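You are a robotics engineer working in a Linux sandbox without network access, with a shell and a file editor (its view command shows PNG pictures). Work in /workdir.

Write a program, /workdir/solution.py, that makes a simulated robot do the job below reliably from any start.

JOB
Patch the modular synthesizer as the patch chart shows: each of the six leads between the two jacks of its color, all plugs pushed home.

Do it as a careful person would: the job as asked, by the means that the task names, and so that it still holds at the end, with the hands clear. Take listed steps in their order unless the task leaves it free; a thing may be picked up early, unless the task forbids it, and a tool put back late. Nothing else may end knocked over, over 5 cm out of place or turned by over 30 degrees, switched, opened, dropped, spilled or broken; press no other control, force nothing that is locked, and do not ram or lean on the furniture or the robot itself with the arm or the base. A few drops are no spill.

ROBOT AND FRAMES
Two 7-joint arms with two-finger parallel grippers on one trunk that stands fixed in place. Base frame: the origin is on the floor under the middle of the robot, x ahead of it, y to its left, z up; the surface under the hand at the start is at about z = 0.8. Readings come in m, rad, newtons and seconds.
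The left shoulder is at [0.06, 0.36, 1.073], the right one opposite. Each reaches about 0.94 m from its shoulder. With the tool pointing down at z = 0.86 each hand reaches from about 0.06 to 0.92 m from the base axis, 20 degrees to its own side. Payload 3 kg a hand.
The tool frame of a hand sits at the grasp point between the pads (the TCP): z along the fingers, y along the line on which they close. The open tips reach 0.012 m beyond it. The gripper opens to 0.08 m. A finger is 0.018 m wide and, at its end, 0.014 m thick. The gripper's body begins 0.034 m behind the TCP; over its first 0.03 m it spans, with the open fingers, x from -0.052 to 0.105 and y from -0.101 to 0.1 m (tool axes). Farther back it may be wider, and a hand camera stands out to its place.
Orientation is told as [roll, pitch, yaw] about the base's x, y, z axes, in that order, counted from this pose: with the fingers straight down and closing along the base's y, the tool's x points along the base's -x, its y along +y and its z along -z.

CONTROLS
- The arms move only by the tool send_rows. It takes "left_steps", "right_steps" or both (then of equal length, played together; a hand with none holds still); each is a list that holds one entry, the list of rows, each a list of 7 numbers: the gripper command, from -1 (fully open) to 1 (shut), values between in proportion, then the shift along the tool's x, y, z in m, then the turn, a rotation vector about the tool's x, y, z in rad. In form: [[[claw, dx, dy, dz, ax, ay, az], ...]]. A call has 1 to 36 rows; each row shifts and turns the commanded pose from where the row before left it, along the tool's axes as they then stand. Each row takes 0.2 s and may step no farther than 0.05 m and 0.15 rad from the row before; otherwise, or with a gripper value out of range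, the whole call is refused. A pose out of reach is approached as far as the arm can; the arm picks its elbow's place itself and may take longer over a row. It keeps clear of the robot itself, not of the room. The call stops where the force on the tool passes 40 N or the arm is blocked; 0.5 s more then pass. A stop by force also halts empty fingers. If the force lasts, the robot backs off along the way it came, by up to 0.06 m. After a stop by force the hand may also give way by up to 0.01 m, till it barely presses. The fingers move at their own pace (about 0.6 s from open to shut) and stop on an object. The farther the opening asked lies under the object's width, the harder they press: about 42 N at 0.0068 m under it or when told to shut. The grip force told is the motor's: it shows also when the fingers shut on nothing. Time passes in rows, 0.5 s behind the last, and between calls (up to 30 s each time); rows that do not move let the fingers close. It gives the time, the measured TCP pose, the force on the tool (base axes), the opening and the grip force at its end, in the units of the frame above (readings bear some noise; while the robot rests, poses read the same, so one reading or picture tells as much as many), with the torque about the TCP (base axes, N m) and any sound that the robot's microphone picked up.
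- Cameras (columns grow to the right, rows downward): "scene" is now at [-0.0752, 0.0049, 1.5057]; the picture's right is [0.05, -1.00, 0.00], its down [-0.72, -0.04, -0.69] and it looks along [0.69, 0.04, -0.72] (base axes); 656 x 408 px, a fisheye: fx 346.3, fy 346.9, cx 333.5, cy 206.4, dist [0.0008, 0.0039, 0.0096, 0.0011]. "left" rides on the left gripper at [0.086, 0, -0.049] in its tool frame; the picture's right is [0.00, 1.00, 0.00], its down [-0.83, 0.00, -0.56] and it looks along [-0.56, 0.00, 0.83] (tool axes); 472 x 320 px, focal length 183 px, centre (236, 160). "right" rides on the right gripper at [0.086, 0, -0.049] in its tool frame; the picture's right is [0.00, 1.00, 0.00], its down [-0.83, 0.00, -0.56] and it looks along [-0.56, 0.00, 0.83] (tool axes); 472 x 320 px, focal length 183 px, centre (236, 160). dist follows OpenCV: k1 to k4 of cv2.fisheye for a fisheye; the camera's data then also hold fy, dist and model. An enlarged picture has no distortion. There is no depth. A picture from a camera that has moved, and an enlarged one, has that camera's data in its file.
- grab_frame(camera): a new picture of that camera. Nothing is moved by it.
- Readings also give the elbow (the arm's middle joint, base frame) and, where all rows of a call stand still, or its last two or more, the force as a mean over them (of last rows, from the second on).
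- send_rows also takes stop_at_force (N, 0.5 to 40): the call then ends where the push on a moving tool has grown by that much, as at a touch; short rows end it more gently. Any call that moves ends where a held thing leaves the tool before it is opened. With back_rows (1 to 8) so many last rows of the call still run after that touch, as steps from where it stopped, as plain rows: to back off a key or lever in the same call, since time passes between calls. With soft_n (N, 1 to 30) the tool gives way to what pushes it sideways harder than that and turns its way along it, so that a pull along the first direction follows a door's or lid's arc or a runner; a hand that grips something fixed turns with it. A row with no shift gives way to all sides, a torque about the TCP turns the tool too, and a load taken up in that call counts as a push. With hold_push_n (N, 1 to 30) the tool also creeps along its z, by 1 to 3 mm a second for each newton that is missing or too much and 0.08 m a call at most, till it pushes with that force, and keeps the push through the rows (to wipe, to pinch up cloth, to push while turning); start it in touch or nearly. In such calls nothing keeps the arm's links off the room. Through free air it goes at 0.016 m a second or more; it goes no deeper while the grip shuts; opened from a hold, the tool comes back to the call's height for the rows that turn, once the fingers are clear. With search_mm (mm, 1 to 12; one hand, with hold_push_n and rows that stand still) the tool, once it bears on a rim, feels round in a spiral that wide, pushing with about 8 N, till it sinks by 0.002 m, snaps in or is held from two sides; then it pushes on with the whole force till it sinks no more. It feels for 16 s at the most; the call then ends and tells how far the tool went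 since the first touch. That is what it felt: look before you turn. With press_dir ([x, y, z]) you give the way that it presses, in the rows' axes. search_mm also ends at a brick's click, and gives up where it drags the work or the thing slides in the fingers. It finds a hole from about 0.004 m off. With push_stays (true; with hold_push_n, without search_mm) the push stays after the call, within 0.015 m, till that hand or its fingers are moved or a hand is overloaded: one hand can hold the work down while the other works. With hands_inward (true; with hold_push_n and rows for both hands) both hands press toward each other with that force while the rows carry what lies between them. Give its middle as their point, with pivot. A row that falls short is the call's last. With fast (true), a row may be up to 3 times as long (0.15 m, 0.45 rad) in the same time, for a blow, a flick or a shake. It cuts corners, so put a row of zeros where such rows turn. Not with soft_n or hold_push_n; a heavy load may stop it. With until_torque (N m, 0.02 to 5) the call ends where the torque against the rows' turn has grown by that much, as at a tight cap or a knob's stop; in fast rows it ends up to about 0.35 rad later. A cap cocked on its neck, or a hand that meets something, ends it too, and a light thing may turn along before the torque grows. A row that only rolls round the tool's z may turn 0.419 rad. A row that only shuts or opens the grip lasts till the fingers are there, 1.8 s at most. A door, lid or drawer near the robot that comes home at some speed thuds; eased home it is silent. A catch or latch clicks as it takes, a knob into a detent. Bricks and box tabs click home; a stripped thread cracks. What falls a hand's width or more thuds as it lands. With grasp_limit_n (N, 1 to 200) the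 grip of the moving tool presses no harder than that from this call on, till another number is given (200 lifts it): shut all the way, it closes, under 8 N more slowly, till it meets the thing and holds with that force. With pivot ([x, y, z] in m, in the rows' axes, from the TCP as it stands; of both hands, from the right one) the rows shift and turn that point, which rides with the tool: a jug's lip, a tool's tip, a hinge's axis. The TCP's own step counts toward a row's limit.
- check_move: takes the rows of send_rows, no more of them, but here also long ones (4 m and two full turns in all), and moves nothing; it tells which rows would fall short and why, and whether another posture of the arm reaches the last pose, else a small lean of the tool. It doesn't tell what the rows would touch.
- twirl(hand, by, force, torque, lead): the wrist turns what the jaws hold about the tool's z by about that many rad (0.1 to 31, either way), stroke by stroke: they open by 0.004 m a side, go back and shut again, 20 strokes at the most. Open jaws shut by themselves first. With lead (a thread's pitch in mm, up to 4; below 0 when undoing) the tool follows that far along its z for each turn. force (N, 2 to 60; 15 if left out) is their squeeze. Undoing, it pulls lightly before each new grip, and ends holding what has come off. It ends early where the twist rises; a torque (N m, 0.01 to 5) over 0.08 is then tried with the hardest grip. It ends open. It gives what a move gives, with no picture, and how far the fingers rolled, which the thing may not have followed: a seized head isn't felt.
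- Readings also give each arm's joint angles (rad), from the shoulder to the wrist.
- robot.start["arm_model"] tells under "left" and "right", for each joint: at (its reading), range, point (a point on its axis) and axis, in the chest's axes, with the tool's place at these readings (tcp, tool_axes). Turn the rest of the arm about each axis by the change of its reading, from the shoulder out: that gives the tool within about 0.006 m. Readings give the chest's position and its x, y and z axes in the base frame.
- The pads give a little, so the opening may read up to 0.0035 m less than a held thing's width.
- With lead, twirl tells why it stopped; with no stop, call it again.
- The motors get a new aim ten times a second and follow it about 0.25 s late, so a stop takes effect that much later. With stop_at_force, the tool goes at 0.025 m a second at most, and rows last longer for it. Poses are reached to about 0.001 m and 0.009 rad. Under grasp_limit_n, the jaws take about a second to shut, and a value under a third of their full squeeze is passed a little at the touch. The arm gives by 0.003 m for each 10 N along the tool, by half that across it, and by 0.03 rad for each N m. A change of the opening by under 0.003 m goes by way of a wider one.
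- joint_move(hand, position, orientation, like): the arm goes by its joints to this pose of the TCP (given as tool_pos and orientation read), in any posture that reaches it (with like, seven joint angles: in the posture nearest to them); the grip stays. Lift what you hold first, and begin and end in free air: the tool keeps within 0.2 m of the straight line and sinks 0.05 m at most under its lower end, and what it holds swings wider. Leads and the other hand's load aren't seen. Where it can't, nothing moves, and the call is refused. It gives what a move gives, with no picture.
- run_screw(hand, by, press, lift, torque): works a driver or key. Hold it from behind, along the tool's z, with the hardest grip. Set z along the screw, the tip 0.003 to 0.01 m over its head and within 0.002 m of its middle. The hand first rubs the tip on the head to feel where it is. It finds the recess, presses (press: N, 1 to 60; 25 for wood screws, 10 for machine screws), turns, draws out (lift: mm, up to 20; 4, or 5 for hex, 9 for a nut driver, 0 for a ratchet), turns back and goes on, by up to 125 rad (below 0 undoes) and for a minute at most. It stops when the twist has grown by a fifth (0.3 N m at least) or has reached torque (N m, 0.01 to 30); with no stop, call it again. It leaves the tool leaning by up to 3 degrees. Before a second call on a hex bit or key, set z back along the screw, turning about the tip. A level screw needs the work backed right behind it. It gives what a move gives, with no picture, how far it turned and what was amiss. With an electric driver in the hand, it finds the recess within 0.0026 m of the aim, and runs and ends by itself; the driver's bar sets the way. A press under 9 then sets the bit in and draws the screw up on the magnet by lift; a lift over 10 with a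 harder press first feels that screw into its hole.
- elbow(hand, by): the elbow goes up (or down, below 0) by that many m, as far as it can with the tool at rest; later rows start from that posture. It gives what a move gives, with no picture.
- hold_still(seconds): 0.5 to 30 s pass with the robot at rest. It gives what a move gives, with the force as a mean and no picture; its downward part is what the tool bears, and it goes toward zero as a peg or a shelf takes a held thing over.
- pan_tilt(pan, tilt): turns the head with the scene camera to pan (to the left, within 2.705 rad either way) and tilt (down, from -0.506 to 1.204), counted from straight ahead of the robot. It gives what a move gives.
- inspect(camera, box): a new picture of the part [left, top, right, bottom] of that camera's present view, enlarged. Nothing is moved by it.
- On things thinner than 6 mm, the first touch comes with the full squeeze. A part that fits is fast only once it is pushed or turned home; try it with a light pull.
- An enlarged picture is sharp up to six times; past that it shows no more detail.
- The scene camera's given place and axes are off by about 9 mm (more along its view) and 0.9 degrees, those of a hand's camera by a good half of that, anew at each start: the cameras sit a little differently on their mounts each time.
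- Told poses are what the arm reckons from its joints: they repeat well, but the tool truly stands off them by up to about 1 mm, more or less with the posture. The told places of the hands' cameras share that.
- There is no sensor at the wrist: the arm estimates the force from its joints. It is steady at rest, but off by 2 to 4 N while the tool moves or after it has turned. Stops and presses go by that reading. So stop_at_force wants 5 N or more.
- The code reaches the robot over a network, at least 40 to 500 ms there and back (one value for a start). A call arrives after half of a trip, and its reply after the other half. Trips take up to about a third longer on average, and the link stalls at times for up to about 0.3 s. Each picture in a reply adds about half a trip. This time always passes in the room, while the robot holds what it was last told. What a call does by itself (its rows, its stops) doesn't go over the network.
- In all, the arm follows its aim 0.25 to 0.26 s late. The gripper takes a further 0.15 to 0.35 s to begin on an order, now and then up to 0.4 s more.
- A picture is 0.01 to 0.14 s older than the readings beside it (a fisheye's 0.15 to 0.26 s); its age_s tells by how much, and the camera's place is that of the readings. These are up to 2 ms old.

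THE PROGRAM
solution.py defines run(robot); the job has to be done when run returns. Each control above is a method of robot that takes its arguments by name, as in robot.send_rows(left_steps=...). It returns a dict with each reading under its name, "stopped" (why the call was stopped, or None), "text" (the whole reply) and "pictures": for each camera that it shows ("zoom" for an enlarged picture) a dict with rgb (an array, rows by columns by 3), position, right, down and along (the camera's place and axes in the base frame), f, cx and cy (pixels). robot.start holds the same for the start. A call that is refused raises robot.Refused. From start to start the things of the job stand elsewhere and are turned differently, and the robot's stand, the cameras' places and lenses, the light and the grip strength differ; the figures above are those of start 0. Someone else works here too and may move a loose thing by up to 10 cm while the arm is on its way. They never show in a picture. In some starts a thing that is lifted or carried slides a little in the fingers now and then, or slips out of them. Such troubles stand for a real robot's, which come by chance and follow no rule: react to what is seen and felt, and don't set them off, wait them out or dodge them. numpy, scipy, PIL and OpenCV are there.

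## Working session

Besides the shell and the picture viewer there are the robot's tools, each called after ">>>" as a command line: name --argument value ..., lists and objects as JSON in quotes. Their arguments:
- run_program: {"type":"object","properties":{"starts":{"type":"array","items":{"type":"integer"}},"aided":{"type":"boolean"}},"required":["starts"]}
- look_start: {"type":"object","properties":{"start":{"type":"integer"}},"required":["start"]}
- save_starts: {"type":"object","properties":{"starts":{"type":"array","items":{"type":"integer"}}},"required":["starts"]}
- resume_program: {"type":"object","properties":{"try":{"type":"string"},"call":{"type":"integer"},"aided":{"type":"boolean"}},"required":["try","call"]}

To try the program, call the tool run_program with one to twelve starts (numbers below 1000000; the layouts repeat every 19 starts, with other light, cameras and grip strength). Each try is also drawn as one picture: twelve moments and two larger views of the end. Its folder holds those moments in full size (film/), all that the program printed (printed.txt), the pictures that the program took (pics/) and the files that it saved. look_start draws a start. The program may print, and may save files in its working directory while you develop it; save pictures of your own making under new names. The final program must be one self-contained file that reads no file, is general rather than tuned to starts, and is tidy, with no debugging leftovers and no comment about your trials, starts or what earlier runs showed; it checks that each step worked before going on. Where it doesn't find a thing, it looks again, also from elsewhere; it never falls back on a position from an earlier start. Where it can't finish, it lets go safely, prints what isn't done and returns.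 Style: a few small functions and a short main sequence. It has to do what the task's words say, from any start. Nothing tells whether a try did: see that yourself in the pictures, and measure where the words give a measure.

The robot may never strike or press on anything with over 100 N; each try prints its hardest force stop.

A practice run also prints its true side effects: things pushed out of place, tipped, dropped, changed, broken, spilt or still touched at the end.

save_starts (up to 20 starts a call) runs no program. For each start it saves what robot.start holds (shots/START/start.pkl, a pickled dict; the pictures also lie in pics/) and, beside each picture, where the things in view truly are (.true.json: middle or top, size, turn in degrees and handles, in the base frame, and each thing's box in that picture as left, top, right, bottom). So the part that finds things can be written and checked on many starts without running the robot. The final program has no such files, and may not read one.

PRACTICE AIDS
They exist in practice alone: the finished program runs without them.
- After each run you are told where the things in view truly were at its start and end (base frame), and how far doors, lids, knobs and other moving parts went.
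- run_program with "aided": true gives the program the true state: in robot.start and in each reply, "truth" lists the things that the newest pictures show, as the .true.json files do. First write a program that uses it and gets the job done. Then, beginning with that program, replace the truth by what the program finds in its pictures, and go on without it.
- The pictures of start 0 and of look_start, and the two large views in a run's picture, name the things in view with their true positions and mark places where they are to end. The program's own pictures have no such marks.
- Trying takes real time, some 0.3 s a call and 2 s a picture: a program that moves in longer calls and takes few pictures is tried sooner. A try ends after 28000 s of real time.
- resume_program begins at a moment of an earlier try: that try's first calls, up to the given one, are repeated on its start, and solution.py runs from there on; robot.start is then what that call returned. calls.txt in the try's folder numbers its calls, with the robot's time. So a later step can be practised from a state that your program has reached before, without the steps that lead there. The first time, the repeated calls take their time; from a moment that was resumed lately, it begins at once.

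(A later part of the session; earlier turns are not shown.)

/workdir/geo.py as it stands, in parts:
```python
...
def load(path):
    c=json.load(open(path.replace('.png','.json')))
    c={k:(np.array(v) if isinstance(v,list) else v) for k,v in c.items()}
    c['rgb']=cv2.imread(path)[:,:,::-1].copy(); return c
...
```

```bash
cd /workdir && cat geo.py | head -40; python3 - <<'E'
import pickle,numpy as np,json,glob
d=pickle.load(open('shots/0/start.pkl','rb'))
m=d['arm_model']['left']
print(m)
for s in range(19):
    d=pickle.load(open(f'shots/{s}/start.pkl','rb'))
    T={}
    for f in glob.glob(f'shots/{s}/pics/*.true.json'):
        j=json.load(open(f))
        for t in (j if isinstance(j,list) else j.get('things',[])):
            T.setdefault(t['name'],t)
    print(s,d['chest position'],{k:(v['centre'],v.get('yaw')) for k,v in T.items() if 'plug' not in k and 'lead' not in k})
E
```

```text
import numpy as np, json, cv2, pickle
def load(path):
    c=json.load(open(path.replace('.png','.json')))
    c={k:(np.array(v) if isinstance(v,list) else v) for k,v in c.items()}
    c['rgb']=cv2.imread(path)[:,:,::-1].copy(); return c
def ray(c,u,v):
    d=c['along']+c['right']*(u-c['cx'])/c['f']+c['down']*(v-c['cy'])/c['f']; return d/np.linalg.norm(d)
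def proj(c,P):
    d=np.asarray(P)-c['position']; z=d@c['along']
    return np.stack([c['cx']+c['f']*(d@c['right'])/z,c['cy']+c['f']*(d@c['down'])/z],-1)
def tri(obs):
    A=np.zeros((3,3));b=np.zeros(3)
    for c,u,v in obs:
        d=ray(c,u,v);M=np.eye(3)-np.outer(d,d);A+=M;b+=M@c['position']
    return np.linalg.solve(A,b)
def onz(c,u,v,z):
    d=ray(c,u,v); return c['position']+d*(z-c['position'][2])/d[2]
{'at': [0.04468, -0.17628, 0.06423, 2.22146, 0.01292, 1.09607, 0.10071], 'range': [[-2.86234, 2.86234], [-1.72788, 1.72788], [-2.86234, 2.86234], [0.10472, 3.03687], [-2.86234, 2.86234], [-0.57596, 3.12414], [-3.64774, 2.07694]], 'point': [[0.06, 0.36, 0.0], [0.06, 0.36, 0.0], [0.0046, 0.3625, 0.3111], [0.0854, 0.3536, 0.3255], [0.4625, 0.3138, 0.2234], [0.4625, 0.3138, 0.2234], [0.5501, 0.3048, 0.1164]], 'axis': [[0.0, 0.0, -1.0], [0.0447, 0.999, 0.0], [0.1752, -0.0078, -0.9845], [0.1078, 0.9941, 0.0113], [-0.8848, 0.0907, 0.4571], [0.1019, 0.9948, -0.0002], [0.0, 0.0002, 1.0]], 'slides': [False, False, False, False, False, False, False], 'tcp': [0.5501, 0.3048, 0.0164], 'tool_axes': [[-1.0, 0.0014, 0.0], [0.0014, 1.0, -0.0002], [0.0, -0.0002, -1.0]]}
0 [0.0002, 0.0001, 1.0729] {}
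1 [-0.0001, 0.0001, 1.073] {}
2 [-0.0002, -0.0, 1.073] {}
3 [-0.0001, 0.0002, 1.0728] {}
4 [0.0001, -0.0001, 1.0729] {}
5 [-0.0, -0.0001, 1.0731] {}
6 [0.0, -0.0, 1.073] {}
7 [0.0, 0.0001, 1.073] {}
8 [0.0001, 0.0001, 1.0731] {}
9 [-0.0001, -0.0, 1.0728] {}
10 [0.0, -0.0001, 1.0729] {}
11 [-0.0, 0.0001, 1.0732] {}
12 [0.0, -0.0, 1.0729] {}
13 [0.0001, -0.0001, 1.073] {}
14 [-0.0002, 0.0002, 1.073] {}
15 [-0.0001, 0.0, 1.0729] {}
16 [-0.0, 0.0001, 1.0731] {}
17 [-0.0001, 0.0, 1.0729] {}
18 [0.0, 0.0001, 1.073] {}
```

```bash
cd /workdir && cat > src/a_base.py <<'E'
import cv2
import numpy as np
from scipy.optimize import least_squares, linear_sum_assignment
from scipy.spatial.transform import Rotation

X, Y, Z = np.eye(3)
FINGERS_DOWN = np.diag([-1.0, 1.0, -1.0])
CAMERA_PLACE = np.array([0.086, 0.0, -0.0486])
CAMERA_AXES = np.array([[0.0, -0.8271, -0.5620], [1.0, 0.0, 0.0], [0.0, -0.5620, 0.8271]])
SHOULDERS = {"left": np.array([0.06, 0.36, 1.073]), "right": np.array([0.06, -0.36, 1.073])}


def unit(v):
    v = np.asarray(v, float)
    return v / np.linalg.norm(v, axis=-1, keepdims=True)


def turn(rotvec):
    return Rotation.from_rotvec(rotvec).as_matrix()


def turn_between(a, b):
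    return Rotation.from_matrix(a.T @ b).as_rotvec()


def axes(z, x):
    """Right-handed axes with the given z and an x as near to the given one as can be."""
    z = unit(z)
    y = unit(np.cross(z, x))
    return np.stack([np.cross(y, z), y, z], 1)


class Frame:
    """A place p with axes R."""

    def __init__(self, p, R):
        self.p, self.R = np.array(p, float), np.array(R, float)
        self.x, self.y, self.z = self.R.T

    def out(self, local):
        return np.asarray(local) @ self.R.T + self.p

    def into(self, points):
        return (np.asarray(points) - self.p) @ self.R

    def shifted(self, by):
        return Frame(self.p + by, self.R)

    def inverse(self):
        return Frame(-self.p @ self.R, self.R.T)

    def __matmul__(self, inner):
        return Frame(self.out(inner.p), self.R @ inner.R)


class View:
    """A hand camera's picture; mount corrects the camera's told place and axes."""

    def __init__(self, picture, mount):
        self.picture = picture
        self.focal, self.centre = picture["f"], np.array([picture["cx"], picture["cy"]]) - 0.5
        told = Frame(picture["position"], axes(picture["along"], picture["right"]))
        self.eye = told @ Frame(mount[:3], turn(mount[3:]))

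    @property
    def rgb(self):
        return np.asarray(self.picture["rgb"], np.float32) / 255

    def project(self, points):
        seen = self.eye.into(points)
        return self.centre + self.focal * seen[..., :2] / np.maximum(seen[..., 2:], 1e-3)

    def sample(self, image, points):
        pixels = self.project(points).astype(np.float32)
        return cv2.remap(image, pixels[..., 0], pixels[..., 1], cv2.INTER_LINEAR)


class Arm:
    def __init__(self, rig, name):
        self.rig, self.name = rig, name
        self.bias = np.zeros(3)
        self.bias = rig.state["pictures"][name]["position"] - self.pose.out(CAMERA_PLACE)
        self.mount = np.zeros(6)
        self.gap = 0.08
        self.aim = self.pose

    def read(self, what):
        return np.array(self.rig.state[f"{self.name}_{what}"])

    @property
    def pose(self):
        R = Rotation.from_euler("xyz", self.read("orientation")).as_matrix() @ FINGERS_DOWN
        return Frame(self.read("tool_pos") + self.bias, R)

    def within_reach(self, goal, reach=0.885):
        way = goal.p - SHOULDERS[self.name]
        return goal.shifted(-unit(way) * max(0.0, np.linalg.norm(way) - reach))

    def rows_to(self, goal, count):
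        shift = (goal.p - self.aim.p) / count
        spin = turn_between(self.aim.R, goal.R) / count
        rows = [[1 - self.gap / 0.04, *(shift @ self.aim.R @ turn(spin * i)), *spin] for i in range(count)]
        self.aim = goal
        return np.array(rows).tolist()

    def move(self, *path, **options):
        return self.rig.move({self: path}, **options)

    def grip(self, gap):
        self.gap = gap
        self.rig.call("send_rows", **{f"{self.name}_steps": [[[1 - gap / 0.04] + [0.0] * 6]]})

    def look(self, point, size):
        """An enlarged picture that spans at least size (m) around the point."""
        self.rig.call("hold_still", seconds=0.5)
        seen = (self.pose.into(point) - CAMERA_PLACE) @ CAMERA_AXES
        whole = np.array([236.0, 160.0])
        half = whole * np.clip(183 * size / 320 / seen[2], 0.17, 1.0)
        middle = np.clip(whole + 183 * seen[:2] / seen[2], half, 2 * whole - half)
        box = np.r_[middle - half, middle + half].round().astype(int).tolist()
        return View(self.rig.call("inspect", camera=self.name, box=box)["pictures"]["zoom"], self.mount)


class Rig:
    def __init__(self, robot):
        self.robot, self.state = robot, dict(robot.start)
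        self.left, self.right = Arm(self, "left"), Arm(self, "right")

    def call(self, control, **arguments):
        reply = getattr(self.robot, control)(**arguments)
        self.state.update(reply)
        return reply

    def move(self, paths, step=0.03, **options):
        rows = {arm: [] for arm in paths}
        for goals in zip(*paths.values()):
            count = max(max(np.linalg.norm(goal.p - arm.aim.p) / step, np.linalg.norm(turn_between(arm.aim.R, goal.R)) / 0.12)
                        for arm, goal in zip(paths, goals))
            for arm, goal in zip(paths, goals):
                rows[arm] += arm.rows_to(goal, int(count) + 1)
        for first in range(0, max(map(len, rows.values())), 36):
            reply = self.call("send_rows", **{f"{arm.name}_steps": [r[first:first + 36]] for arm, r in rows.items()}, **options)
            if reply["stopped"]:
                break
        arrived = True
        for arm in paths:
            pose = arm.pose
            if reply["stopped"] or np.linalg.norm(pose.p - arm.aim.p) > 0.012 or np.linalg.norm(turn_between(pose.R, arm.aim.R)) > 0.06:
                arm.aim, arrived = pose, False
        return arrived


def viewpoint(eye, target, down):
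    """The tool's pose that puts its camera at eye, facing the target, on the side of the hand that down points to."""
    R = axes(target - eye, np.cross(target - eye, down)) @ CAMERA_AXES.T
    return Frame(eye - R @ CAMERA_PLACE, axes(R[:, 2], R[:, 0]))


E
cat > src/b_panel.py <<'E'
# The panel's frame lies between the two rows of jacks: x to the back, y to the left.
JACKS = np.array([[x, 0.037 * (3 - k), 0.0] for x in (0.02, -0.02) for k in range(7)])
KNOBS = np.array([[0.069, 0.042 * (2.5 - k), 0.0] for k in range(6)])


def grid(half_x, half_y, step):
    """Points of a plane laid out as a picture: x up, y to the left."""
    x, y = (np.arange(round(half / step), -round(half / step) - 1, -1) * step for half in (half_x, half_y))
    return np.stack(np.broadcast_arrays(x[:, None], y, 0.0), -1)


def blur(image, sigma):
    return cv2.GaussianBlur(image, (0, 0), sigma)


def panel_print(points):
    """How bright the panel is at these points of its own frame."""
    jack, knob = (np.linalg.norm(points[..., None, :] - spots, axis=-1).min(-1) for spots in (JACKS, KNOBS))
    image = np.where((abs(points[..., 0] - 0.0155) < 0.0165) & (abs(points[..., 1]) < 0.128), 0.2, 0.8)
    image[jack < 0.006] = 0.9
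    image[(jack < 0.0021) | (knob < 0.009)] = 0.15
    return image.astype(np.float32)


def best_match(image, pattern, step):
    """How well the pattern fits at best, and how far from the image's middle."""
    fits = cv2.matchTemplate(image, pattern, cv2.TM_CCOEFF_NORMED)
    place = np.unravel_index(fits.argmax(), fits.shape)
    return fits.max(), np.r_[((np.array(fits.shape) - 1) / 2 - place) * step, 0.0]


def find_panel(view, guess, reach, yaws):
    def detail(image):
        return blur(np.log(image + 0.05), 0.7) - blur(np.log(image + 0.05), 6)

    middle, gray, found = X * 0.024, view.rgb.mean(2), []
    pattern = detail(blur(panel_print(grid(0.09, 0.13, 0.0005)), 2)[::4, ::4])[:67]
    for yaw in yaws:
        frame = Frame(guess.p, guess.R @ turn(Z * yaw))
        image = view.sample(gray, frame.out(middle + grid(0.066 + reach, 0.13 + reach, 0.002)))
        score, shift = best_match(detail(image), pattern, 0.002)
        found.append((score, frame.shifted(frame.R @ shift)))
    score, panel = max(found, key=lambda match: match[0])
    print('panel score', score)#DBG
    return panel if score > 0.45 else None


def find_jacks(view, panel, reach):
    """The free jacks in the picture: their numbers and their pixels."""
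    gray, numbers, shifts = view.rgb.mean(2), [], []
    for number, jack in enumerate(JACKS):
        pattern = blur(panel_print(jack + grid(0.0075, 0.0075, 0.00025)), 1.8)
        image = view.sample(gray, panel.out(jack + grid(0.0075 + reach, 0.0075 + reach, 0.00025)))
        score, shift = best_match(image, pattern, 0.00025)
        if score > 0.72:
            numbers.append(number)
            shifts.append(shift)
    if not numbers:
        return np.zeros(0, int), np.zeros((0, 2))
    shifts = np.array(shifts)
    agree = np.linalg.norm(shifts[:, None] - shifts, axis=-1) < 0.005
    kept = agree[agree.sum(1).argmax()]
    return np.array(numbers)[kept], view.project(panel.out(JACKS[numbers] + shifts))[kept]


def jack_errors(view, panel, numbers, pixels):
    """By how many mm the jacks are seen beside their places."""
    points = panel.out(JACKS[numbers])
    return ((view.project(points) - pixels) * view.eye.into(points)[:, 2:] / view.focal * 1000).ravel()


def adjust(rig, panel, sightings):
    """Fits the panel's place and the mounts of both hand cameras to all sightings of the jacks."""
    def unpack(v):
        return Frame(panel.p + v[:3], panel.R @ turn(Z * v[3])), {rig.left: v[4:10], rig.right: v[10:]}

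    def errors(v):
        place, mounts = unpack(v)
        seen = [jack_errors(View(picture, mounts[arm]), place, *jacks) for arm, picture, jacks in sightings]
        return np.concatenate(seen + [v[4:] * 200, v[:4] * 20])

    panel, mounts = unpack(least_squares(errors, np.zeros(16), loss="soft_l1", x_scale=0.001).x)
    for arm, mount in mounts.items():
        arm.mount = mount
    return panel


E
cat > src/dbg.py <<'E'
import pickle
np.set_printoptions(precision=4, suppress=True, linewidth=200)
def st(arm, tag=''):
    d = arm.rig.state; h = arm.name
    print(tag, d['t'], h[0], arm.pose.p, 'F', d[h + '_ft_force'], 'gap', d[h + '_finger_gap'], d[h + '_finger_force'], 'q', np.round(d[h + '_joint angles'], 1).tolist(), 'el', np.round(d[h + '_elbow'], 2).tolist())
_call = Rig.call; NCALL = [0]
def call(self, control, **a):
    r = _call(self, control, **a); NCALL[0] += 1
    t = [l[:300] for l in r['text'].split('\n') if not l.startswith(('left_', 'right_', 'left joints', 'right joints', 'chest', 'head', 't:'))]
    if control not in ('inspect', 'grab_frame', 'hold_still') and t or 'heard' in r['text']: print('   #%d' % NCALL[0], control, t)
    return r
Rig.call = call
_move = Rig.move
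def move(self, paths, *a, **k):
    ok = _move(self, paths, *a, **k)
    if not ok:
        for arm in paths: st(arm, '   SHORT by %s' % (paths[arm][-1].p - arm.pose.p))
    return ok
Rig.move = move
def dump(name, **k):
    pickle.dump(k, open('%04d_%s.pkl' % (NCALL[0], name), 'wb'))
def shot(name, colour, guess, size, *arms):
    vs = [a.look(guess.p, size) for a in arms]; rig = arms[0].rig
    T = [t for t in rig.state.get('truth', []) if t['name'] == colour + ' plug']
    t = min(T, key=lambda t: np.linalg.norm(t['centre'] - guess.p)) if T else None
    dump(colour + '_' + name, views=[(v.picture, a.mount) for v, a in zip(vs, arms)], guess=(guess.p, guess.R), colour=colour, truth=t, hands=[(a.pose.p, a.pose.R) for a in (rig.left, rig.right)], panel=(rig.panel.p, rig.panel.R))
    if t: print('   ', name, 'truth-guess', (t['centre'] - guess.p) * 1000, 'tilt', t.get('tilt'))
    return t
E
cat > src/c_survey.py <<'E'
# Where each camera looks at the jacks from: (eye, target, the camera's side of the hand), from the panel's middle.
SURVEY = {
    "right": [([-0.06, 0.0, 0.24], 0.0, [-1, 0, 0]), ([-0.07, 0.1, 0.24], 0.0, [-1, 0.7, 0]), ([-0.07, 0.05, 0.29], 0.0, [0, 1, 0]),
              ([-0.07, -0.1, 0.24], 0.0, [-1, -0.7, 0]), ([-0.07, -0.05, 0.29], 0.0, [0, -1, 0]), ([-0.17, 0.0, 0.18], 0.0, [-1, 0, 0]),
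              ([-0.1, 0.0, 0.14], 0.0, [-1, 0, 0])],
    "left": [([-0.07, 0.27, 0.25], 0.0, [0, 1, 0]), ([-0.15, 0.2, 0.25], 0.0, [-1, 1, 0]), ([-0.25, 0.1, 0.25], 0.0, [-1, 0.3, 0]),
             ([-0.15, 0.22, 0.25], 0.0, [-1, -0.5, 0]), ([-0.13, 0.21, 0.13], 0.09, [-1, 1, 0]), ([-0.07, 0.26, 0.13], 0.09, [-0.3, 1, 0])],
}


def stand_by(arm):
    side = np.sign(SHOULDERS[arm.name][1])
    return Frame([0.42, 0.1 + 0.2 * side if side > 0 else -0.62, 1.1], FINGERS_DOWN)


def survey(rig):
    guess = Frame([0.65, -0.25, 0.84], np.eye(3))
    rig.right.move(viewpoint(guess.p + [-0.1, 0, 0.31], guess.p, -X))
    panel = find_panel(rig.right.look(guess.p, 1.0), guess, 0.25, np.radians(np.arange(-20, 21, 2)))
    sightings = []
    for arm in (rig.right, rig.left):
        for eye, target, side in SURVEY[arm.name]:
            arm.move(arm.within_reach(viewpoint(panel.p + eye, panel.p + Y * target, side), 0.87))
            view = arm.look(panel.p + Y * target, 0.3 - 1.5 * target)
            sightings.append((arm, view.picture, find_jacks(view, panel, 0.015)))
            panel = adjust(rig, panel, sightings)
        if arm is rig.right:
            arm.move(viewpoint(panel.out([-0.17, 0, 0.2]), panel.out([0.15, 0, 0.08]), -X))
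            dump('chart', view=(arm.look(panel.out([0.15, 0, 0.08]), 0.35).picture, arm.mount), panel=(panel.p, panel.R))
        arm.move(arm.aim.shifted(Z * 0.1), stand_by(arm))
    print('panel', panel.p, np.arctan2(panel.x[1], panel.x[0]), 'mounts', rig.left.mount * 1000, rig.right.mount * 1000)
    print('  resid', [(len(j[0]), float(np.linalg.norm(jack_errors(View(p, a.mount), panel, *j).reshape(-1, 2).mean(0)).round(2))) for a, p, j in sightings])
    dump('survey', sightings=[(a.name, p, j) for a, p, j in sightings], panel=(panel.p, panel.R))
    return panel


E
cat > src/t2.py <<'E'
def run(robot):
    rig = Rig(robot); L, R = rig.left, rig.right
    panel = rig.panel = survey(rig); U, V = panel.x, panel.y
    leads = [('orange', 6, 7), ('purple', 5, 6), ('green', 7, 5), ('red', 3, 4), ('yellow', 1, 3)]
    def lean(th): return axes(-Z * np.cos(th) + U * np.sin(th), -U)
    def hpose(g): return axes(-V * np.cos(g) - Z * np.sin(g), V * np.sin(g) - Z * np.cos(g))
    DOWN = axes(-Z, -U); HP = hpose(np.radians(45))
    def over(jack, held, du, h): return Frame(jack + U * du + Z * (h + 0.0245), DOWN) @ held.inverse()
    def seen(arm, t, held):
        p = arm.pose.into(t['centre']); p[1] = 0; return Frame(p, held.R)
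    def insert(n, tag, jack, held):
        R.move(over(jack, held, 0, 0.008), step=0.005, stop_at_force=12); st(R, 'hover'); st(L)
        held = seen(R, shot(tag, n, R.pose @ held, 0.07, R, L), held)
        R.move(over(jack, held, 0, 0.002)); R.move(over(jack, held, 0, -0.008), step=0.002, stop_at_force=8)
        depth = lambda: (jack - (R.pose @ held).out(Z * 0.0245))[2]
        if depth() < 0.004:
            rig.call('send_rows', right_steps=[[[1] + [0] * 6] * 3], hold_push_n=14, search_mm=4, press_dir=held.z.tolist()); R.aim = R.pose
        R.move(R.aim.shifted(-Z * (0.022 - (jack - (R.aim @ held).out(Z * 0.0245))[2])), step=0.003); st(R, 'push %.4f' % depth())
        R.move(R.aim.shifted(Z * 0.007)); R.grip(0.017)
    for n, kb, kf in leads:
        print('=====', n)
        L.gap = 0.0175; R.gap = 0.06
        mid = np.array([0.68, panel.p[1] + 0.36, 0.8])
        rig.move({L: [viewpoint(mid + [-0.1, 0, 0.32], mid, -X)], R: [viewpoint(panel.out([-0.14, -0.03, 0.28]), panel.p, -X)]})
        dump(n + '_over', view=(L.look(mid, 0.5).picture, L.mount), truth=rig.state['truth'], panel=(panel.p, panel.R))
        dump(n + '_panel', view=(R.look(panel.p, 0.3).picture, R.mount), panel=(panel.p, panel.R))
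        for attempt in range(3):
            B, A = sorted([np.array(t['centre']) for t in rig.state['truth'] if t['name'] == n + ' plug'], key=lambda p: p[1])
            a = unit(A - B); plug = Frame(A, axes(a, Z))
            g = Frame(A + a * 0.009 + Z * 0.0068, axes(-Z, a))
            L.move(g.shifted(Z * 0.2), g.shifted(Z * 0.05))
            t = shot('table', n, plug, 0.1, L)
            if np.linalg.norm(t['centre'] - A) < 0.002: break
        L.move(g, step=0.01); L.grip(0); st(L, 'picked'); inH = g.inverse() @ plug
        station = panel.out([0.02, 0.2, 0.09])
        Hs = Frame(station + V * 0.09 + Z * 0.2, HP)
        rig.move({L: [g.shifted([0, -0.03, 0.12]), g.shifted([0, -0.12, 0.3]), Hs], R: [R.aim, R.aim.shifted([-0.1, 0, 0]), Frame(station - U * 0.12 - V * 0.03 + Z * 0.02, lean(np.radians(45)))]}); st(L, 'station'); st(R)
        if n == 'orange':
            print('swing', [[t['centre'] for t in rig.call('hold_still', seconds=0.5)['truth'] if t['name'] == n + ' plug'][1] for i in range(16)])
        t = shot('hang0', n, Frame(station, DOWN), 0.14, R, L)
        R.move(Frame(t['centre'] - U * 0.05, lean(np.radians(45))))
        t = shot('hang1', n, Frame(t['centre'], DOWN), 0.08, R, L)
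        c = np.array(t['centre'])
        G = Frame(c + Z * 0.009 - U * 0.002, lean(np.pi / 4)); held = G.inverse() @ Frame(c, DOWN)
        R.move(G.shifted(-U * 0.03), G, step=0.01); R.grip(0); st(R, 'took')
        held = seen(R, shot('held', n, R.pose @ held, 0.07, R, L), held)
        jack = panel.out([-0.02, 0.037 * (4 - kf), 0])
        Hh = lambda du, h: Frame(jack + U * (du - 0.02) + V * 0.19 + Z * (0.10 + h), HP)
        dv = V * ((G.p - jack) @ V)
        rig.move({R: [over(jack, held, -0.06, 0.06).shifted(dv), over(jack, held, -0.06, 0.06), over(jack, held, -0.04, 0.03)],
                  L: [Hh(-0.04, 0.07).shifted(dv), L.within_reach(Hh(-0.04, 0.06)), L.within_reach(Hh(0, 0.0))]}); st(R, 'front'); st(L)
        R.move(over(jack, held, 0, 0.015), step=0.005, stop_at_force=12)
        insert(n, 'front', jack, held)
        R.move(Frame(R.aim.out([0, 0, -0.04]), R.aim.R), step=0.01); R.move(R.aim.shifted(-U * 0.06 - V * 0.03 + Z * 0.03)); st(R, 'out')
        shot('seated', n, Frame(jack + Z * 0.0105, DOWN), 0.08, R, L)
        a = unit(panel.R @ [-0.35, 0.35, -0.85])
        H = L.within_reach(Frame(jack + panel.R @ [-0.08, 0.11, 0.1], axes(a, V)) @ inH.inverse(), 0.905); plug = H @ inH; c = plug.p
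        th = np.radians(12); side = H.R[:, 1] * np.sign(-H.R[0, 1]); RI = axes(a * np.cos(th) - side * np.sin(th), side)
        G = Frame(c - a * 0.0155, RI); R.gap = 0.024; pre = Frame(G.out([0.04, 0, -0.03]), RI)
        rig.move({L: [H], R: [pre.shifted(-U * 0.03 - V * 0.1 + Z * 0.03)]}); R.move(pre); st(L, 'offer'); st(R)
        t = shot('offer', n, L.pose @ inH, 0.08, R, L); c = np.array(t['centre']); G = Frame(c - a * 0.0155, RI); held = G.inverse() @ Frame(c, axes(a, side))
        R.move(Frame(G.out([0.015, 0, -0.002]), RI), G, step=0.005, stop_at_force=10); R.grip(0); st(R, 'handed')
        L.grip(0.03); L.move(Frame(H.out([0.0, 0, -0.06]), H.R))
        held = seen(R, shot('handed', n, R.pose @ held, 0.07, R, L), held)
        back = panel.out([0.02, 0.037 * (4 - kb), 0])
        Hv = Frame(panel.out([0.02, 0.037 * (4 - min(kb, kf)) + 0.19, 0.11]), HP)
        Hv = L.within_reach(Hv)
        L.move(L.aim.shifted(V * 0.1 + Z * 0.08), Hv.shifted(V * 0.12 + Z * 0.08))
        R.move(over(back, held, -0.09, 0.11), over(back, held, 0, 0.11)); st(R, 'above'); L.move(Hv); st(L)
        L.look(back + Z * 0.08, 0.25)
        insert(n, 'back', back, held)
        L.look(back + Z * 0.06, 0.2)
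        R.move(R.aim.shifted(Z * 0.14), step=0.005, stop_at_force=8); st(R, 'up')
        shot('after', n, Frame(back + Z * 0.0105, DOWN), 0.08, R, L)
        L.look(back + Z * 0.08, 0.25)
        L.move(L.aim.shifted(V * 0.1 + Z * 0.1 - U * 0.03))
    R.move(viewpoint(panel.out([-0.14, -0.03, 0.28]), panel.p, -X))
    dump('end_panel', view=(R.look(panel.p, 0.3).picture, R.mount), panel=(panel.p, panel.R))
E
cat src/a_base.py src/b_panel.py src/dbg.py src/c_survey.py src/t2.py > solution.py; python3 -c "
import solution as s, numpy as np, lib0
f=s.viewpoint(np.array([0.5,0,1.1]),np.array([0.6,0.1,0.8]),[-1,0.7,0]); print(f.p,f.R); print(lib0.look([0.5,0,1.1],[0.6,0.1,0.8],[-1,0.7,0]))"
```

```text
[0.5617 0.0005 1.0229] [[-0.8304  0.5201 -0.1997]
 [ 0.3247  0.7431  0.5852]
 [ 0.4528  0.4211 -0.7859]]
(array([0.5617, 0.0007, 1.0226]), array([[-0.8305,  0.5201, -0.1993],
       [ 0.325 ,  0.7431,  0.585 ],
       [ 0.4524,  0.4211, -0.7862]]))
```

>>> run_program --starts '[0,6,2]' --aided true

```text
start 0: the program ran to its end; ended at 636 s after 482 calls; force stops 0; side effects: none; picture: runs/013_start0/film.png
truly, at the start (base frame, m): green patch lead middle [0.599, 0.134, 0.803]; green plug middle [0.587, 0.273, 0.806], turned -177.0 degrees; green plug middle [0.6, -0.006, 0.806], turned -177.0 degrees; orange patch lead middle [0.628, 0.136, 0.803]; orange plug middle [0.617, 0.275, 0.806], turned -177.0 degrees; orange plug middle [0.63, -0.003, 0.806], turned -177.0 degrees; red patch lead middle [0.664, 0.124, 0.803]; red plug middle [0.65, 0.263, 0.806], turned -176.0 degrees; red plug middle [0.667, -0.016, 0.806], turned -176.0 degrees; purple patch lead middle [0.712, 0.122, 0.803]; purple plug middle [0.705, 0.261, 0.806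], turned -179.0 degrees; purple plug middle [0.709, -0.018, 0.806], turned -179.0 degrees; yellow patch lead middle [0.752, 0.129, 0.803]; yellow plug middle [0.754, 0.268, 0.806], turned 177.0 degrees; yellow plug middle [0.74, -0.01, 0.806], turned 177.0 degrees; blue patch lead middle [0.817, 0.161, 0.803]
truly, at the end (base frame, m): green patch lead middle [0.666, -0.312, 0.87]; green plug middle [0.714, -0.314, 0.857], turned 8.0 degrees; green plug middle [0.628, -0.245, 0.851], turned -169.0 degrees; orange patch lead middle [0.675, -0.327, 0.901]; orange plug middle [0.669, -0.281, 0.851], turned -174.0 degrees; orange plug middle [0.63, -0.319, 0.851], turned -179.0 degrees; red patch lead middle [0.672, -0.214, 0.905]; red plug middle [0.666, -0.17, 0.851], turned 180.0 degrees; red plug middle [0.627, -0.208, 0.851], turned -167.0 degrees; purple patch lead middle [0.693, -0.273, 0.891]; purple plug middle [0.66, -0.226, 0.849], turned 124.0 degrees; purple plug middle [0.629, -0.282, 0.851], turned -171.0 degrees; yellow patch lead middle [0.688, -0.157, 0.881]; yellow plug middle [0.641, -0.12, 0.847], turned 92.0 degrees; yellow plug middle [0.626, -0.171, 0.851], turned -163.0 degrees; blue patch lead middle [0.817, 0.161, 0.803]
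gap 0.0111 42.3 q [-1.3, -1.4, 1.8, 2.3, 2.2, 0.6, -0.8] el [0.06, -0.04, 1.1]
 565.3 l [0.5976 0.02   0.9413] F [0.5, 1.4, -1.5] gap 0.0105 41.5 q [-0.6, 0.7, 1.1, 2.1, 0.4, 0.4, -1.6] el [0.29, 0.42, 1.3]
    front truth-guess [-0.1024 -0.4911  0.5999] tilt 3
   #432 send_rows ['heard: snap']
push 0.0150 572.3 r [ 0.6154 -0.1711  0.8587] F [1.1, 0.9, 20.7] gap 0.0111 42.2 q [-1.3, -1.5, 1.9, 2.2, 2.3, 0.6, -0.8] el [0.06, -0.03, 1.09]
out 578.0 r [ 0.5274 -0.2037  0.915 ] F [-0.2, -0.7, -1.4] gap 0.0171 0.0 q [-1.1, -1.3, 1.8, 2.6, 2.2, 0.6, -0.9] el [-0.02, -0.05, 1.14]
    seated truth-guess [ 1.2187  0.3332 -1.0307] tilt 1
offer 584.8 l [ 0.5371 -0.0515  0.9353] F [2.1, 1.5, -0.9] gap 0.0105 41.7 q [-0.6, 1.1, 1.3, 2.2, 0.6, 0.3, -1.6] el [0.34, 0.47, 1.19]
 584.8 r [ 0.5128 -0.0767  0.9886] F [1.6, -2.2, 0.3] gap 0.024 0.1 q [-1.3, -0.8, 1.6, 2.1, 1.2, 1.4, -0.2] el [0.08, -0.12, 1.29]
    offer truth-guess [1.4183 0.9821 2.1649] tilt 31
handed 592.5 r [ 0.5463 -0.0653  0.954 ] F [-3.5, 3.3, 1.7] gap 0.0108 42.2 q [-1.5, -0.8, 1.7, 2.0, 1.3, 1.4, -0.2] el [0.12, -0.11, 1.27]
    handed truth-guess [ 0.1899 -0.5825  1.9176] tilt 31
above 602.9 r [ 0.6635 -0.0965  0.9878] F [-1.3, 1.7, -0.7] gap 0.0108 42.4 q [-1.6, -1.1, 1.7, 1.8, 1.2, 1.2, -0.2] el [0.15, -0.08, 1.22]
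 604.5 l [0.6559 0.0957 0.9508] F [1.1, 0.6, -0.3] gap 0.0297 0.0 q [-0.7, 0.8, 1.1, 2.0, 0.2, 0.5, -1.5] el [0.3, 0.47, 1.27]
hover 610.7 r [ 0.6638 -0.0971  0.8841] F [-1.0, -1.2, 1.8] gap 0.0108 42.0 q [-1.6, -1.2, 1.8, 1.8, 1.3, 1.0, -0.3] el [0.16, -0.07, 1.18]
 610.7 l [0.6556 0.0957 0.9512] F [1.4, 0.7, -1.2] gap 0.0297 0.1 q [-0.7, 0.8, 1.1, 2.0, 0.2, 0.5, -1.5] el [0.3, 0.47, 1.27]
    back truth-guess [ 0.7435  0.0869 -0.5993] tilt 1
   #467 send_rows ['heard: snap']
push 0.0158 617.7 r [ 0.6646 -0.0962  0.8646] F [-1.3, 0.3, 15.3] gap 0.0108 42.3 q [-1.7, -1.2, 1.9, 1.8, 1.3, 1.0, -0.3] el [0.16, -0.07, 1.17]
   #472 send_rows ["stopped in row 22 (right hand): the force on the tool changed by as much as was asked; the commanded pose now lies on the row's line, as far along as the tool got"]
   SHORT by [0.0002 0.0001 0.049 ] 626.5 r [ 0.6628 -0.0966  0.9564] F [0.6, -0.6, -2.7] gap 0.0168 0.4 q [-1.6, -1.1, 1.7, 1.8, 1.2, 1.1, -0.2] el [0.15, -0.08, 1.21]
up 626.5 r [ 0.6628 -0.0966  0.9564] F [0.6, -0.6, -2.7] gap 0.0168 0.4 q [-1.6, -1.1, 1.7, 1.8, 1.2, 1.1, -0.2] el [0.15, -0.08, 1.21]
    after truth-guess [ 1.8608  0.4689 -1.0307] tilt 1
   #480 send_rows ['heard: pop']

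start 6: the program ran to its end; ended at 782 s after 507 calls; force stops 3, the hardest at 40 N; side effects: msyn orange a on the floor; msyn orange b on the floor; msyn purple a on the floor; msyn purple b on the floor; msyn yellow a on the floor; msyn yellow b on the floor; picture: runs/013_start6/film.png
truly, at the start (base frame, m): green patch lead middle [0.635, -0.05, 0.803]; green plug middle [0.634, 0.089, 0.806], turned 178.0 degrees; green plug middle [0.625, -0.189, 0.806], turned 178.0 degrees; orange patch lead middle [0.691, -0.044, 0.803]; orange plug middle [0.691, 0.096, 0.806], turned 178.0 degrees; orange plug middle [0.68, -0.183, 0.806], turned 178.0 degrees; red patch lead middle [0.731, -0.038, 0.803]; red plug middle [0.722, 0.102, 0.806], turned -178.0 degrees; red plug middle [0.73, -0.177, 0.806], turned -178.0 degrees; purple patch lead middle [0.765, 0.004, 0.803]; purple plug middle [0.762, 0.144, 0.806], turned 179.0 degrees; purple plug middle [0.759, -0.135, 0.806], turned 179.0 degrees; yellow patch lead middle [0.8, -0.028, 0.803]; yellow plug middle [0.798, 0.112, 0.806], turned 179.0 degrees; yellow plug middle [0.792, -0.167, 0.806], turned 179.0 degrees; blue patch lead middle [0.86, 0.002, 0.803]
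truly, at the end (base frame, m): green patch lead middle [0.725, -0.557, 0.823]; green plug middle [0.735, -0.493, 0.848], turned -147.0 degrees; green plug middle [0.611, -0.549, 0.806], turned -124.0 degrees; orange patch lead middle [0.44, -0.491, 0.005]; orange plug middle [0.436, -0.61, 0.006], turned -140.0 degrees; orange plug middle [0.52, -0.45, 0.006], turned 15.0 degrees; red patch lead middle [0.786, -0.414, 0.855]; red plug middle [0.714, -0.353, 0.848], turned 133.0 degrees; red plug middle [0.736, -0.464, 0.846], turned -130.0 degrees; purple patch lead middle [0.374, -0.488, 0.005]; purple plug middle [0.282, -0.534, 0.006], turned -164.0 degrees; purple plug middle [0.513, -0.49, 0.006], turned 82.0 degrees; yellow patch lead middle [0.476, -0.274, 0.005]; yellow plug middle [0.392, -0.352, 0.006], turned -172.0 degrees; yellow plug middle [0.602, -0.217, 0.006], turned 114.0 degrees; blue patch lead middle [0.86, 0.002, 0.803]
t 40 N']
   #472 send_rows ['stops so far: 3, the hardest at 40 N']
handed 722.1 r [ 0.5907 -0.2572  0.952 ] F [1.5, 1.9, 0.4] gap 0.0109 28.9 q [1.3, 0.9, -1.5, 2.0, 1.2, 1.6, -0.5] el [0.2, -0.13, 1.26]
   #473 send_rows ['stops so far: 3, the hardest at 40 N']
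   #474 send_rows ['stops so far: 3, the hardest at 40 N']
    handed truth-guess [1.0059 0.0329 1.6567] tilt 30
   #479 send_rows ['stops so far: 3, the hardest at 40 N']
   #480 send_rows ['stops so far: 3, the hardest at 40 N']
above 732.5 r [ 0.705  -0.2798  0.9867] F [-0.4, 0.7, 0.0] gap 0.0109 29.4 q [1.3, 1.1, -1.5, 1.9, 1.3, 1.2, -0.6] el [0.22, -0.11, 1.21]
   #481 send_rows ['stops so far: 3, the hardest at 40 N']
 734.1 l [ 0.699  -0.0906  0.9502] F [-2.3, 1.0, -0.7] gap 0.0294 0.1 q [-0.1, 0.9, 0.8, 1.5, 0.2, 0.5, -1.3] el [0.35, 0.33, 1.22]
   #484 send_rows ['stops so far: 3, the hardest at 40 N']
hover 740.0 r [ 0.7065 -0.2801  0.8843] F [1.9, 1.5, 0.9] gap 0.0109 29.4 q [1.2, 1.2, -1.3, 1.9, 1.4, 1.1, -0.6] el [0.23, -0.1, 1.17]
 740.0 l [ 0.6987 -0.091   0.9507] F [-3.1, 1.3, -2.1] gap 0.0294 0.0 q [-0.1, 0.9, 0.8, 1.5, 0.2, 0.5, -1.3] el [0.35, 0.33, 1.22]
    back truth-guess [0.1338 0.1123 0.4079] tilt 1
   #489 send_rows ['stops so far: 3, the hardest at 40 N']
   #490 send_rows ['stops so far: 3, the hardest at 40 N', "stopped in row 4 (right hand): the force on the tool changed by as much as was asked; the commanded pose now lies on the row's line, as far along as the tool got"]
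   SHORT by [ 0.0001 -0.0004 -0.008 ] 744.6 r [ 0.7063 -0.2799  0.8775] F [1.6, -0.1, -0.7] gap 0.0109 29.3 q [1.2, 1.2, -1.3, 1.9, 1.4, 1.1, -0.7] el [0.24, -0.1, 1.17]
   #491 send_rows ['the right tool went since the first touch: [0.0, 0.0011, -0.0019]', 'stops so far: 3, the hardest at 40 N']
   #492 send_rows ['stops so far: 3, the hardest at 40 N']
push 0.0137 763.5 r [ 0.7109 -0.2786  0.8638] F [12.3, 0.1, 19.0] gap 0.0114 28.4 q [1.2, 1.2, -1.3, 1.9, 1.4, 1.0, -0.7] el [0.24, -0.11, 1.17]
   #493 send_rows ['stops so far: 3, the hardest at 40 N']
   #494 send_rows ['stops so far: 3, the hardest at 40 N']
   #497 send_rows ['heard: thud, thud', 'stops so far: 3, the hardest at 40 N']
up 774.2 r [ 0.7057 -0.278   0.9982] F [2.2, -1.0, -0.3] gap 0.0169 0.1 q [1.3, 1.0, -1.5, 1.9, 1.2, 1.2, -0.6] el [0.21, -0.12, 1.23]
    after truth-guess [-104.9192   63.2708 -844.2465] tilt 90
   #504 send_rows ['stops so far: 3, the hardest at 40 N']
   #505 send_rows ['stops so far: 3, the hardest at 40 N']

start 2: the program ran to its end; ended at 670 s after 481 calls; force stops 0; side effects: none; picture: runs/013_start2/film.png
truly, at the start (base frame, m): green patch lead middle [0.555, 0.186, 0.803]; green plug middle [0.547, 0.325, 0.806], turned -179.0 degrees; green plug middle [0.553, 0.046, 0.806], turned -179.0 degrees; orange patch lead middle [0.593, 0.179, 0.803]; orange plug middle [0.588, 0.318, 0.806], turned 180.0 degrees; orange plug middle [0.588, 0.039, 0.806], turned 180.0 degrees; red patch lead middle [0.629, 0.185, 0.803]; red plug middle [0.624, 0.324, 0.806], turned 180.0 degrees; red plug middle [0.624, 0.045, 0.806], turned 180.0 degrees; purple patch lead middle [0.665, 0.179, 0.803]; purple plug middle [0.66, 0.318, 0.806], turned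 180.0 degrees; purple plug middle [0.66, 0.039, 0.806], turned 180.0 degrees; yellow patch lead middle [0.696, 0.16, 0.803]; yellow plug middle [0.694, 0.299, 0.806], turned 179.0 degrees; yellow plug middle [0.688, 0.02, 0.806], turned 179.0 degrees; blue patch lead middle [0.752, 0.22, 0.803]
truly, at the end (base frame, m): green patch lead middle [0.583, -0.284, 0.856]; green plug middle [0.641, -0.355, 0.806], turned -82.0 degrees; green plug middle [0.558, -0.203, 0.851], turned 175.0 degrees; orange patch lead middle [0.545, -0.193, 0.867]; orange plug middle [0.516, -0.079, 0.815], turned -157.0 degrees; orange plug middle [0.551, -0.277, 0.851], turned 175.0 degrees; red patch lead middle [0.605, -0.177, 0.906]; red plug middle [0.605, -0.133, 0.851], turned 176.0 degrees; red plug middle [0.561, -0.167, 0.851], turned 180.0 degrees; purple patch lead middle [0.584, -0.268, 0.865]; purple plug middle [0.629, -0.201, 0.846], turned 1.0 degrees; purple plug middle [0.554, -0.24, 0.851], turned -179.0 degrees; yellow patch lead middle [0.627, -0.125, 0.88]; yellow plug middle [0.585, -0.09, 0.846], turned 89.0 degrees; yellow plug middle [0.565, -0.13, 0.851], turned -177.0 degrees; blue patch lead middle [0.752, 0.22, 0.803]
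anged by as much as was asked; the commanded pose now lies on the row's line, as far along as the tool got"]
   SHORT by [ 0.001  -0.0003  0.0004] 602.9 r [ 0.5542 -0.1272  0.863 ] F [3.1, -0.7, 1.3] gap 0.0108 35.9 q [1.3, 0.6, -0.6, 2.5, 0.8, -0.5, 0.1] el [0.17, -0.15, 1.3]
   #431 send_rows ['heard: snap']
push 0.0140 604.5 r [ 0.5542 -0.1273  0.8573] F [4.9, -2.7, 17.4] gap 0.0108 36.3 q [1.3, 0.6, -0.5, 2.5, 0.8, -0.5, 0.2] el [0.17, -0.15, 1.29]
out 610.0 r [ 0.4627 -0.1495  0.9156] F [1.1, -0.5, -1.8] gap 0.0167 0.1 q [1.6, 0.3, -0.7, 2.7, 1.1, -0.5, -0.1] el [0.11, -0.2, 1.36]
    seated truth-guess [-0.5763 -1.5876 -0.0138] tilt 1
offer 618.1 l [0.4941 0.0001 0.9376] F [-3.3, 1.1, 1.8] gap 0.0106 36.6 q [-0.4, 0.5, 0.8, 2.2, 1.3, 0.9, -2.1] el [0.26, 0.37, 1.33]
 618.1 r [ 0.4651 -0.0222  0.9903] F [-0.6, -1.1, 0.0] gap 0.0238 0.0 q [2.1, 0.3, -1.5, 2.3, 0.9, 1.0, 0.2] el [0.09, -0.24, 1.37]
    offer truth-guess [ 1.402  -0.4144  0.8157] tilt 32
handed 625.5 r [ 0.5025 -0.0162  0.958 ] F [1.9, 3.1, 0.6] gap 0.0106 36.0 q [1.7, 0.4, -1.2, 2.2, 1.0, 1.0, 0.1] el [0.11, -0.19, 1.35]
    handed truth-guess [-0.5409  0.0091 -1.068 ] tilt 32
above 636.2 r [ 0.612  -0.0587  0.9907] F [-0.9, -1.5, 0.8] gap 0.0106 36.3 q [1.6, 0.7, -1.3, 2.0, 0.7, 0.9, 0.2] el [0.12, -0.14, 1.31]
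 637.9 l [0.6283 0.133  0.9511] F [-3.5, 0.2, 1.6] gap 0.0295 0.0 q [-0.4, 0.4, 0.7, 2.0, 0.8, 0.8, -2.0] el [0.26, 0.39, 1.33]
hover 644.2 r [ 0.6118 -0.0589  0.8877] F [-1.4, 0.8, 0.4] gap 0.0106 36.1 q [1.5, 0.8, -1.0, 2.0, 0.9, 0.7, 0.1] el [0.15, -0.11, 1.27]
 644.2 l [0.6282 0.1333 0.9512] F [-3.3, 0.4, 2.0] gap 0.0295 0.0 q [-0.4, 0.4, 0.7, 2.0, 0.8, 0.8, -2.0] el [0.26, 0.39, 1.33]
    back truth-guess [-0.6067 -2.1178 -1.0511] tilt 2
   #466 send_rows ['heard: snap']
push 0.0147 651.7 r [ 0.6122 -0.0585  0.868 ] F [-4.3, 2.6, 16.3] gap 0.0106 36.2 q [1.5, 0.8, -1.0, 2.0, 0.9, 0.7, 0.1] el [0.16, -0.11, 1.26]
   #471 send_rows ["stopped in row 21 (right hand): the force on the tool changed by as much as was asked; the commanded pose now lies on the row's line, as far along as the tool got"]
   SHORT by [-0.0004  0.0006  0.0494] 660.6 r [ 0.612  -0.059   0.9583] F [1.6, 0.6, -2.0] gap 0.0166 0.1 q [1.6, 0.7, -1.2, 2.0, 0.7, 0.8, 0.1] el [0.13, -0.13, 1.3]
up 660.6 r [ 0.612  -0.059   0.9583] F [1.6, 0.6, -2.0] gap 0.0166 0.1 q [1.6, 0.7, -1.2, 2.0, 0.7, 0.8, 0.1] el [0.13, -0.13, 1.3]
    after truth-guess [ 0.8257 -1.6207  2.9862] tilt 0
   #479 send_rows ['heard: pop']
```

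```bash
cd /workdir && head -8 runs/013_start0/printed.txt | cut -c1-700; grep -h "swing" runs/013_start[26]/printed.txt; grep -E "=====|^up|heard|SHORT" runs/013_start0/printed.txt | cut -c1-130; ls runs/013_start0/pics/*.png | wc -l
```

```text
panel score 0.68801504
panel [ 0.6456 -0.2079  0.8415] 0.022061476732036192 mounts [ 3.984  -2.0205 -1.223  -2.3907  0.2119 -3.8556] [-5.0449 -3.2176 -1.7035 -6.6574  5.2683  3.9404]
  resid [(14, 0.3), (14, 0.54), (14, 0.33), (14, 0.61), (14, 0.46), (8, 0.46), (14, 0.11), (14, 0.87), (14, 0.48), (7, 0.99), (14, 0.74), (8, 0.46), (14, 0.3)]
===== orange
    table truth-guess [0. 0. 0.] tilt 90
picked 82.6 l [0.6164 0.2844 0.8128] F [-0.2, 0.7, -0.1] gap 0.0108 41.5 q [-0.1, 0.5, 0.2, 2.2, -0.2, 0.5, -1.2] el [0.28, 0.36, 1.32]
station 87.4 l [0.6592 0.0831 1.1311] F [1.1, 1.9, -1.8] gap 0.0105 42.2 q [-0.1, 0.2, 0.4, 1.8, 0.8, 1.0, -1.6] el [0.2, 0.34, 1.37]
 87.4 r [ 0.5411 -0.0394  0.9521] F [-0.7, 1.3, -2.0] gap 0.06 0.0 q [0.5, 0.2, 0.1, 2.3, -1.6, 0.4, 2.0] el [0.17, -0.29, 1.37]
swing [[0.618, 0.03, 0.935], [0.619, 0.03, 0.934], [0.619, 0.03, 0.934], [0.619, 0.03, 0.934], [0.619, 0.03, 0.934], [0.619, 0.03, 0.934], [0.619, 0.03, 0.934], [0.619, 0.03, 0.934], [0.619, 0.03, 0.934], [0.619, 0.03, 0.934], [0.619, 0.03, 0.934], [0.619, 0.03, 0.934], [0.619, 0.03, 0.934], [0.619, 0.03, 0.934], [0.619, 0.03, 0.934], [0.619, 0.03, 0.934]]
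swing [[0.704, -0.19, 0.932], [0.704, -0.19, 0.932], [0.704, -0.19, 0.932], [0.704, -0.19, 0.932], [0.704, -0.19, 0.932], [0.704, -0.19, 0.932], [0.704, -0.19, 0.932], [0.704, -0.19, 0.932], [0.704, -0.19, 0.932], [0.704, -0.19, 0.932], [0.704, -0.19, 0.932], [0.704, -0.19, 0.932], [0.704, -0.19, 0.932], [0.704, -0.19, 0.932], [0.704, -0.19, 0.932], [0.704, -0.19, 0.932]]
===== orange
   #99 send_rows ['heard: snap']
   #134 send_rows ['heard: snap']
up 187.9 r [ 0.6667 -0.2817  1.0063] F [-0.6, -1.4, -0.1] gap 0.0165 0.1 q [-1.1, 0.6, 1.4, 2.0, -0.8, 0.9, 0.6] el [0.22, -0.5, 1
===== purple
   #182 send_rows ['heard: snap']
   #217 send_rows ['heard: snap']
   SHORT by [-0.0008 -0.0008  0.038 ] 298.5 r [ 0.6679 -0.2436  0.9674] F [-0.8, -0.2, -2.6] gap 0.0168 0.4 q [-1.7, -0.9, 1.7, 2.
up 298.5 r [ 0.6679 -0.2436  0.9674] F [-0.8, -0.2, -2.6] gap 0.0168 0.4 q [-1.7, -0.9, 1.7, 2.0, 1.1, 1.0, -0.5] el [0.18, -0.11,
===== green
   #230 send_rows ['heard: pop']
   #265 send_rows ['heard: snap']
up 407.0 r [ 0.6681 -0.3185  1.0048] F [-0.4, -0.5, -2.5] gap 0.0168 0.1 q [-1.8, -1.0, 1.6, 2.0, 1.2, 1.2, -0.6] el [0.2, -0.12, 
===== red
   SHORT by [ 0.0017  0.0008 -0.0062] 457.9 r [ 0.6147 -0.2093  0.8716] F [0.6, -0.1, 1.6] gap 0.0111 41.2 q [-1.4, -1.4, 1.8, 2.3
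   #348 send_rows ['the right tool went since the first touch: [0.0026, 0.0014, -0.0134]', 'heard: snap', 'stopped in row 3 (right
   #384 send_rows ['heard: snap']
up 518.7 r [ 0.6638 -0.1709  1.0031] F [1.5, 1.0, -1.3] gap 0.0168 0.1 q [-1.6, -1.0, 1.6, 1.9, 1.2, 1.2, -0.4] el [0.15, -0.09, 1
===== yellow
   #432 send_rows ['heard: snap']
   #467 send_rows ['heard: snap']
   SHORT by [0.0002 0.0001 0.049 ] 626.5 r [ 0.6628 -0.0966  0.9564] F [0.6, -0.6, -2.7] gap 0.0168 0.4 q [-1.6, -1.1, 1.7, 1.8, 1
up 626.5 r [ 0.6628 -0.0966  0.9564] F [0.6, -0.6, -2.7] gap 0.0168 0.4 q [-1.6, -1.1, 1.7, 1.8, 1.2, 1.1, -0.2] el [0.15, -0.08, 
   #480 send_rows ['heard: pop']
139
```

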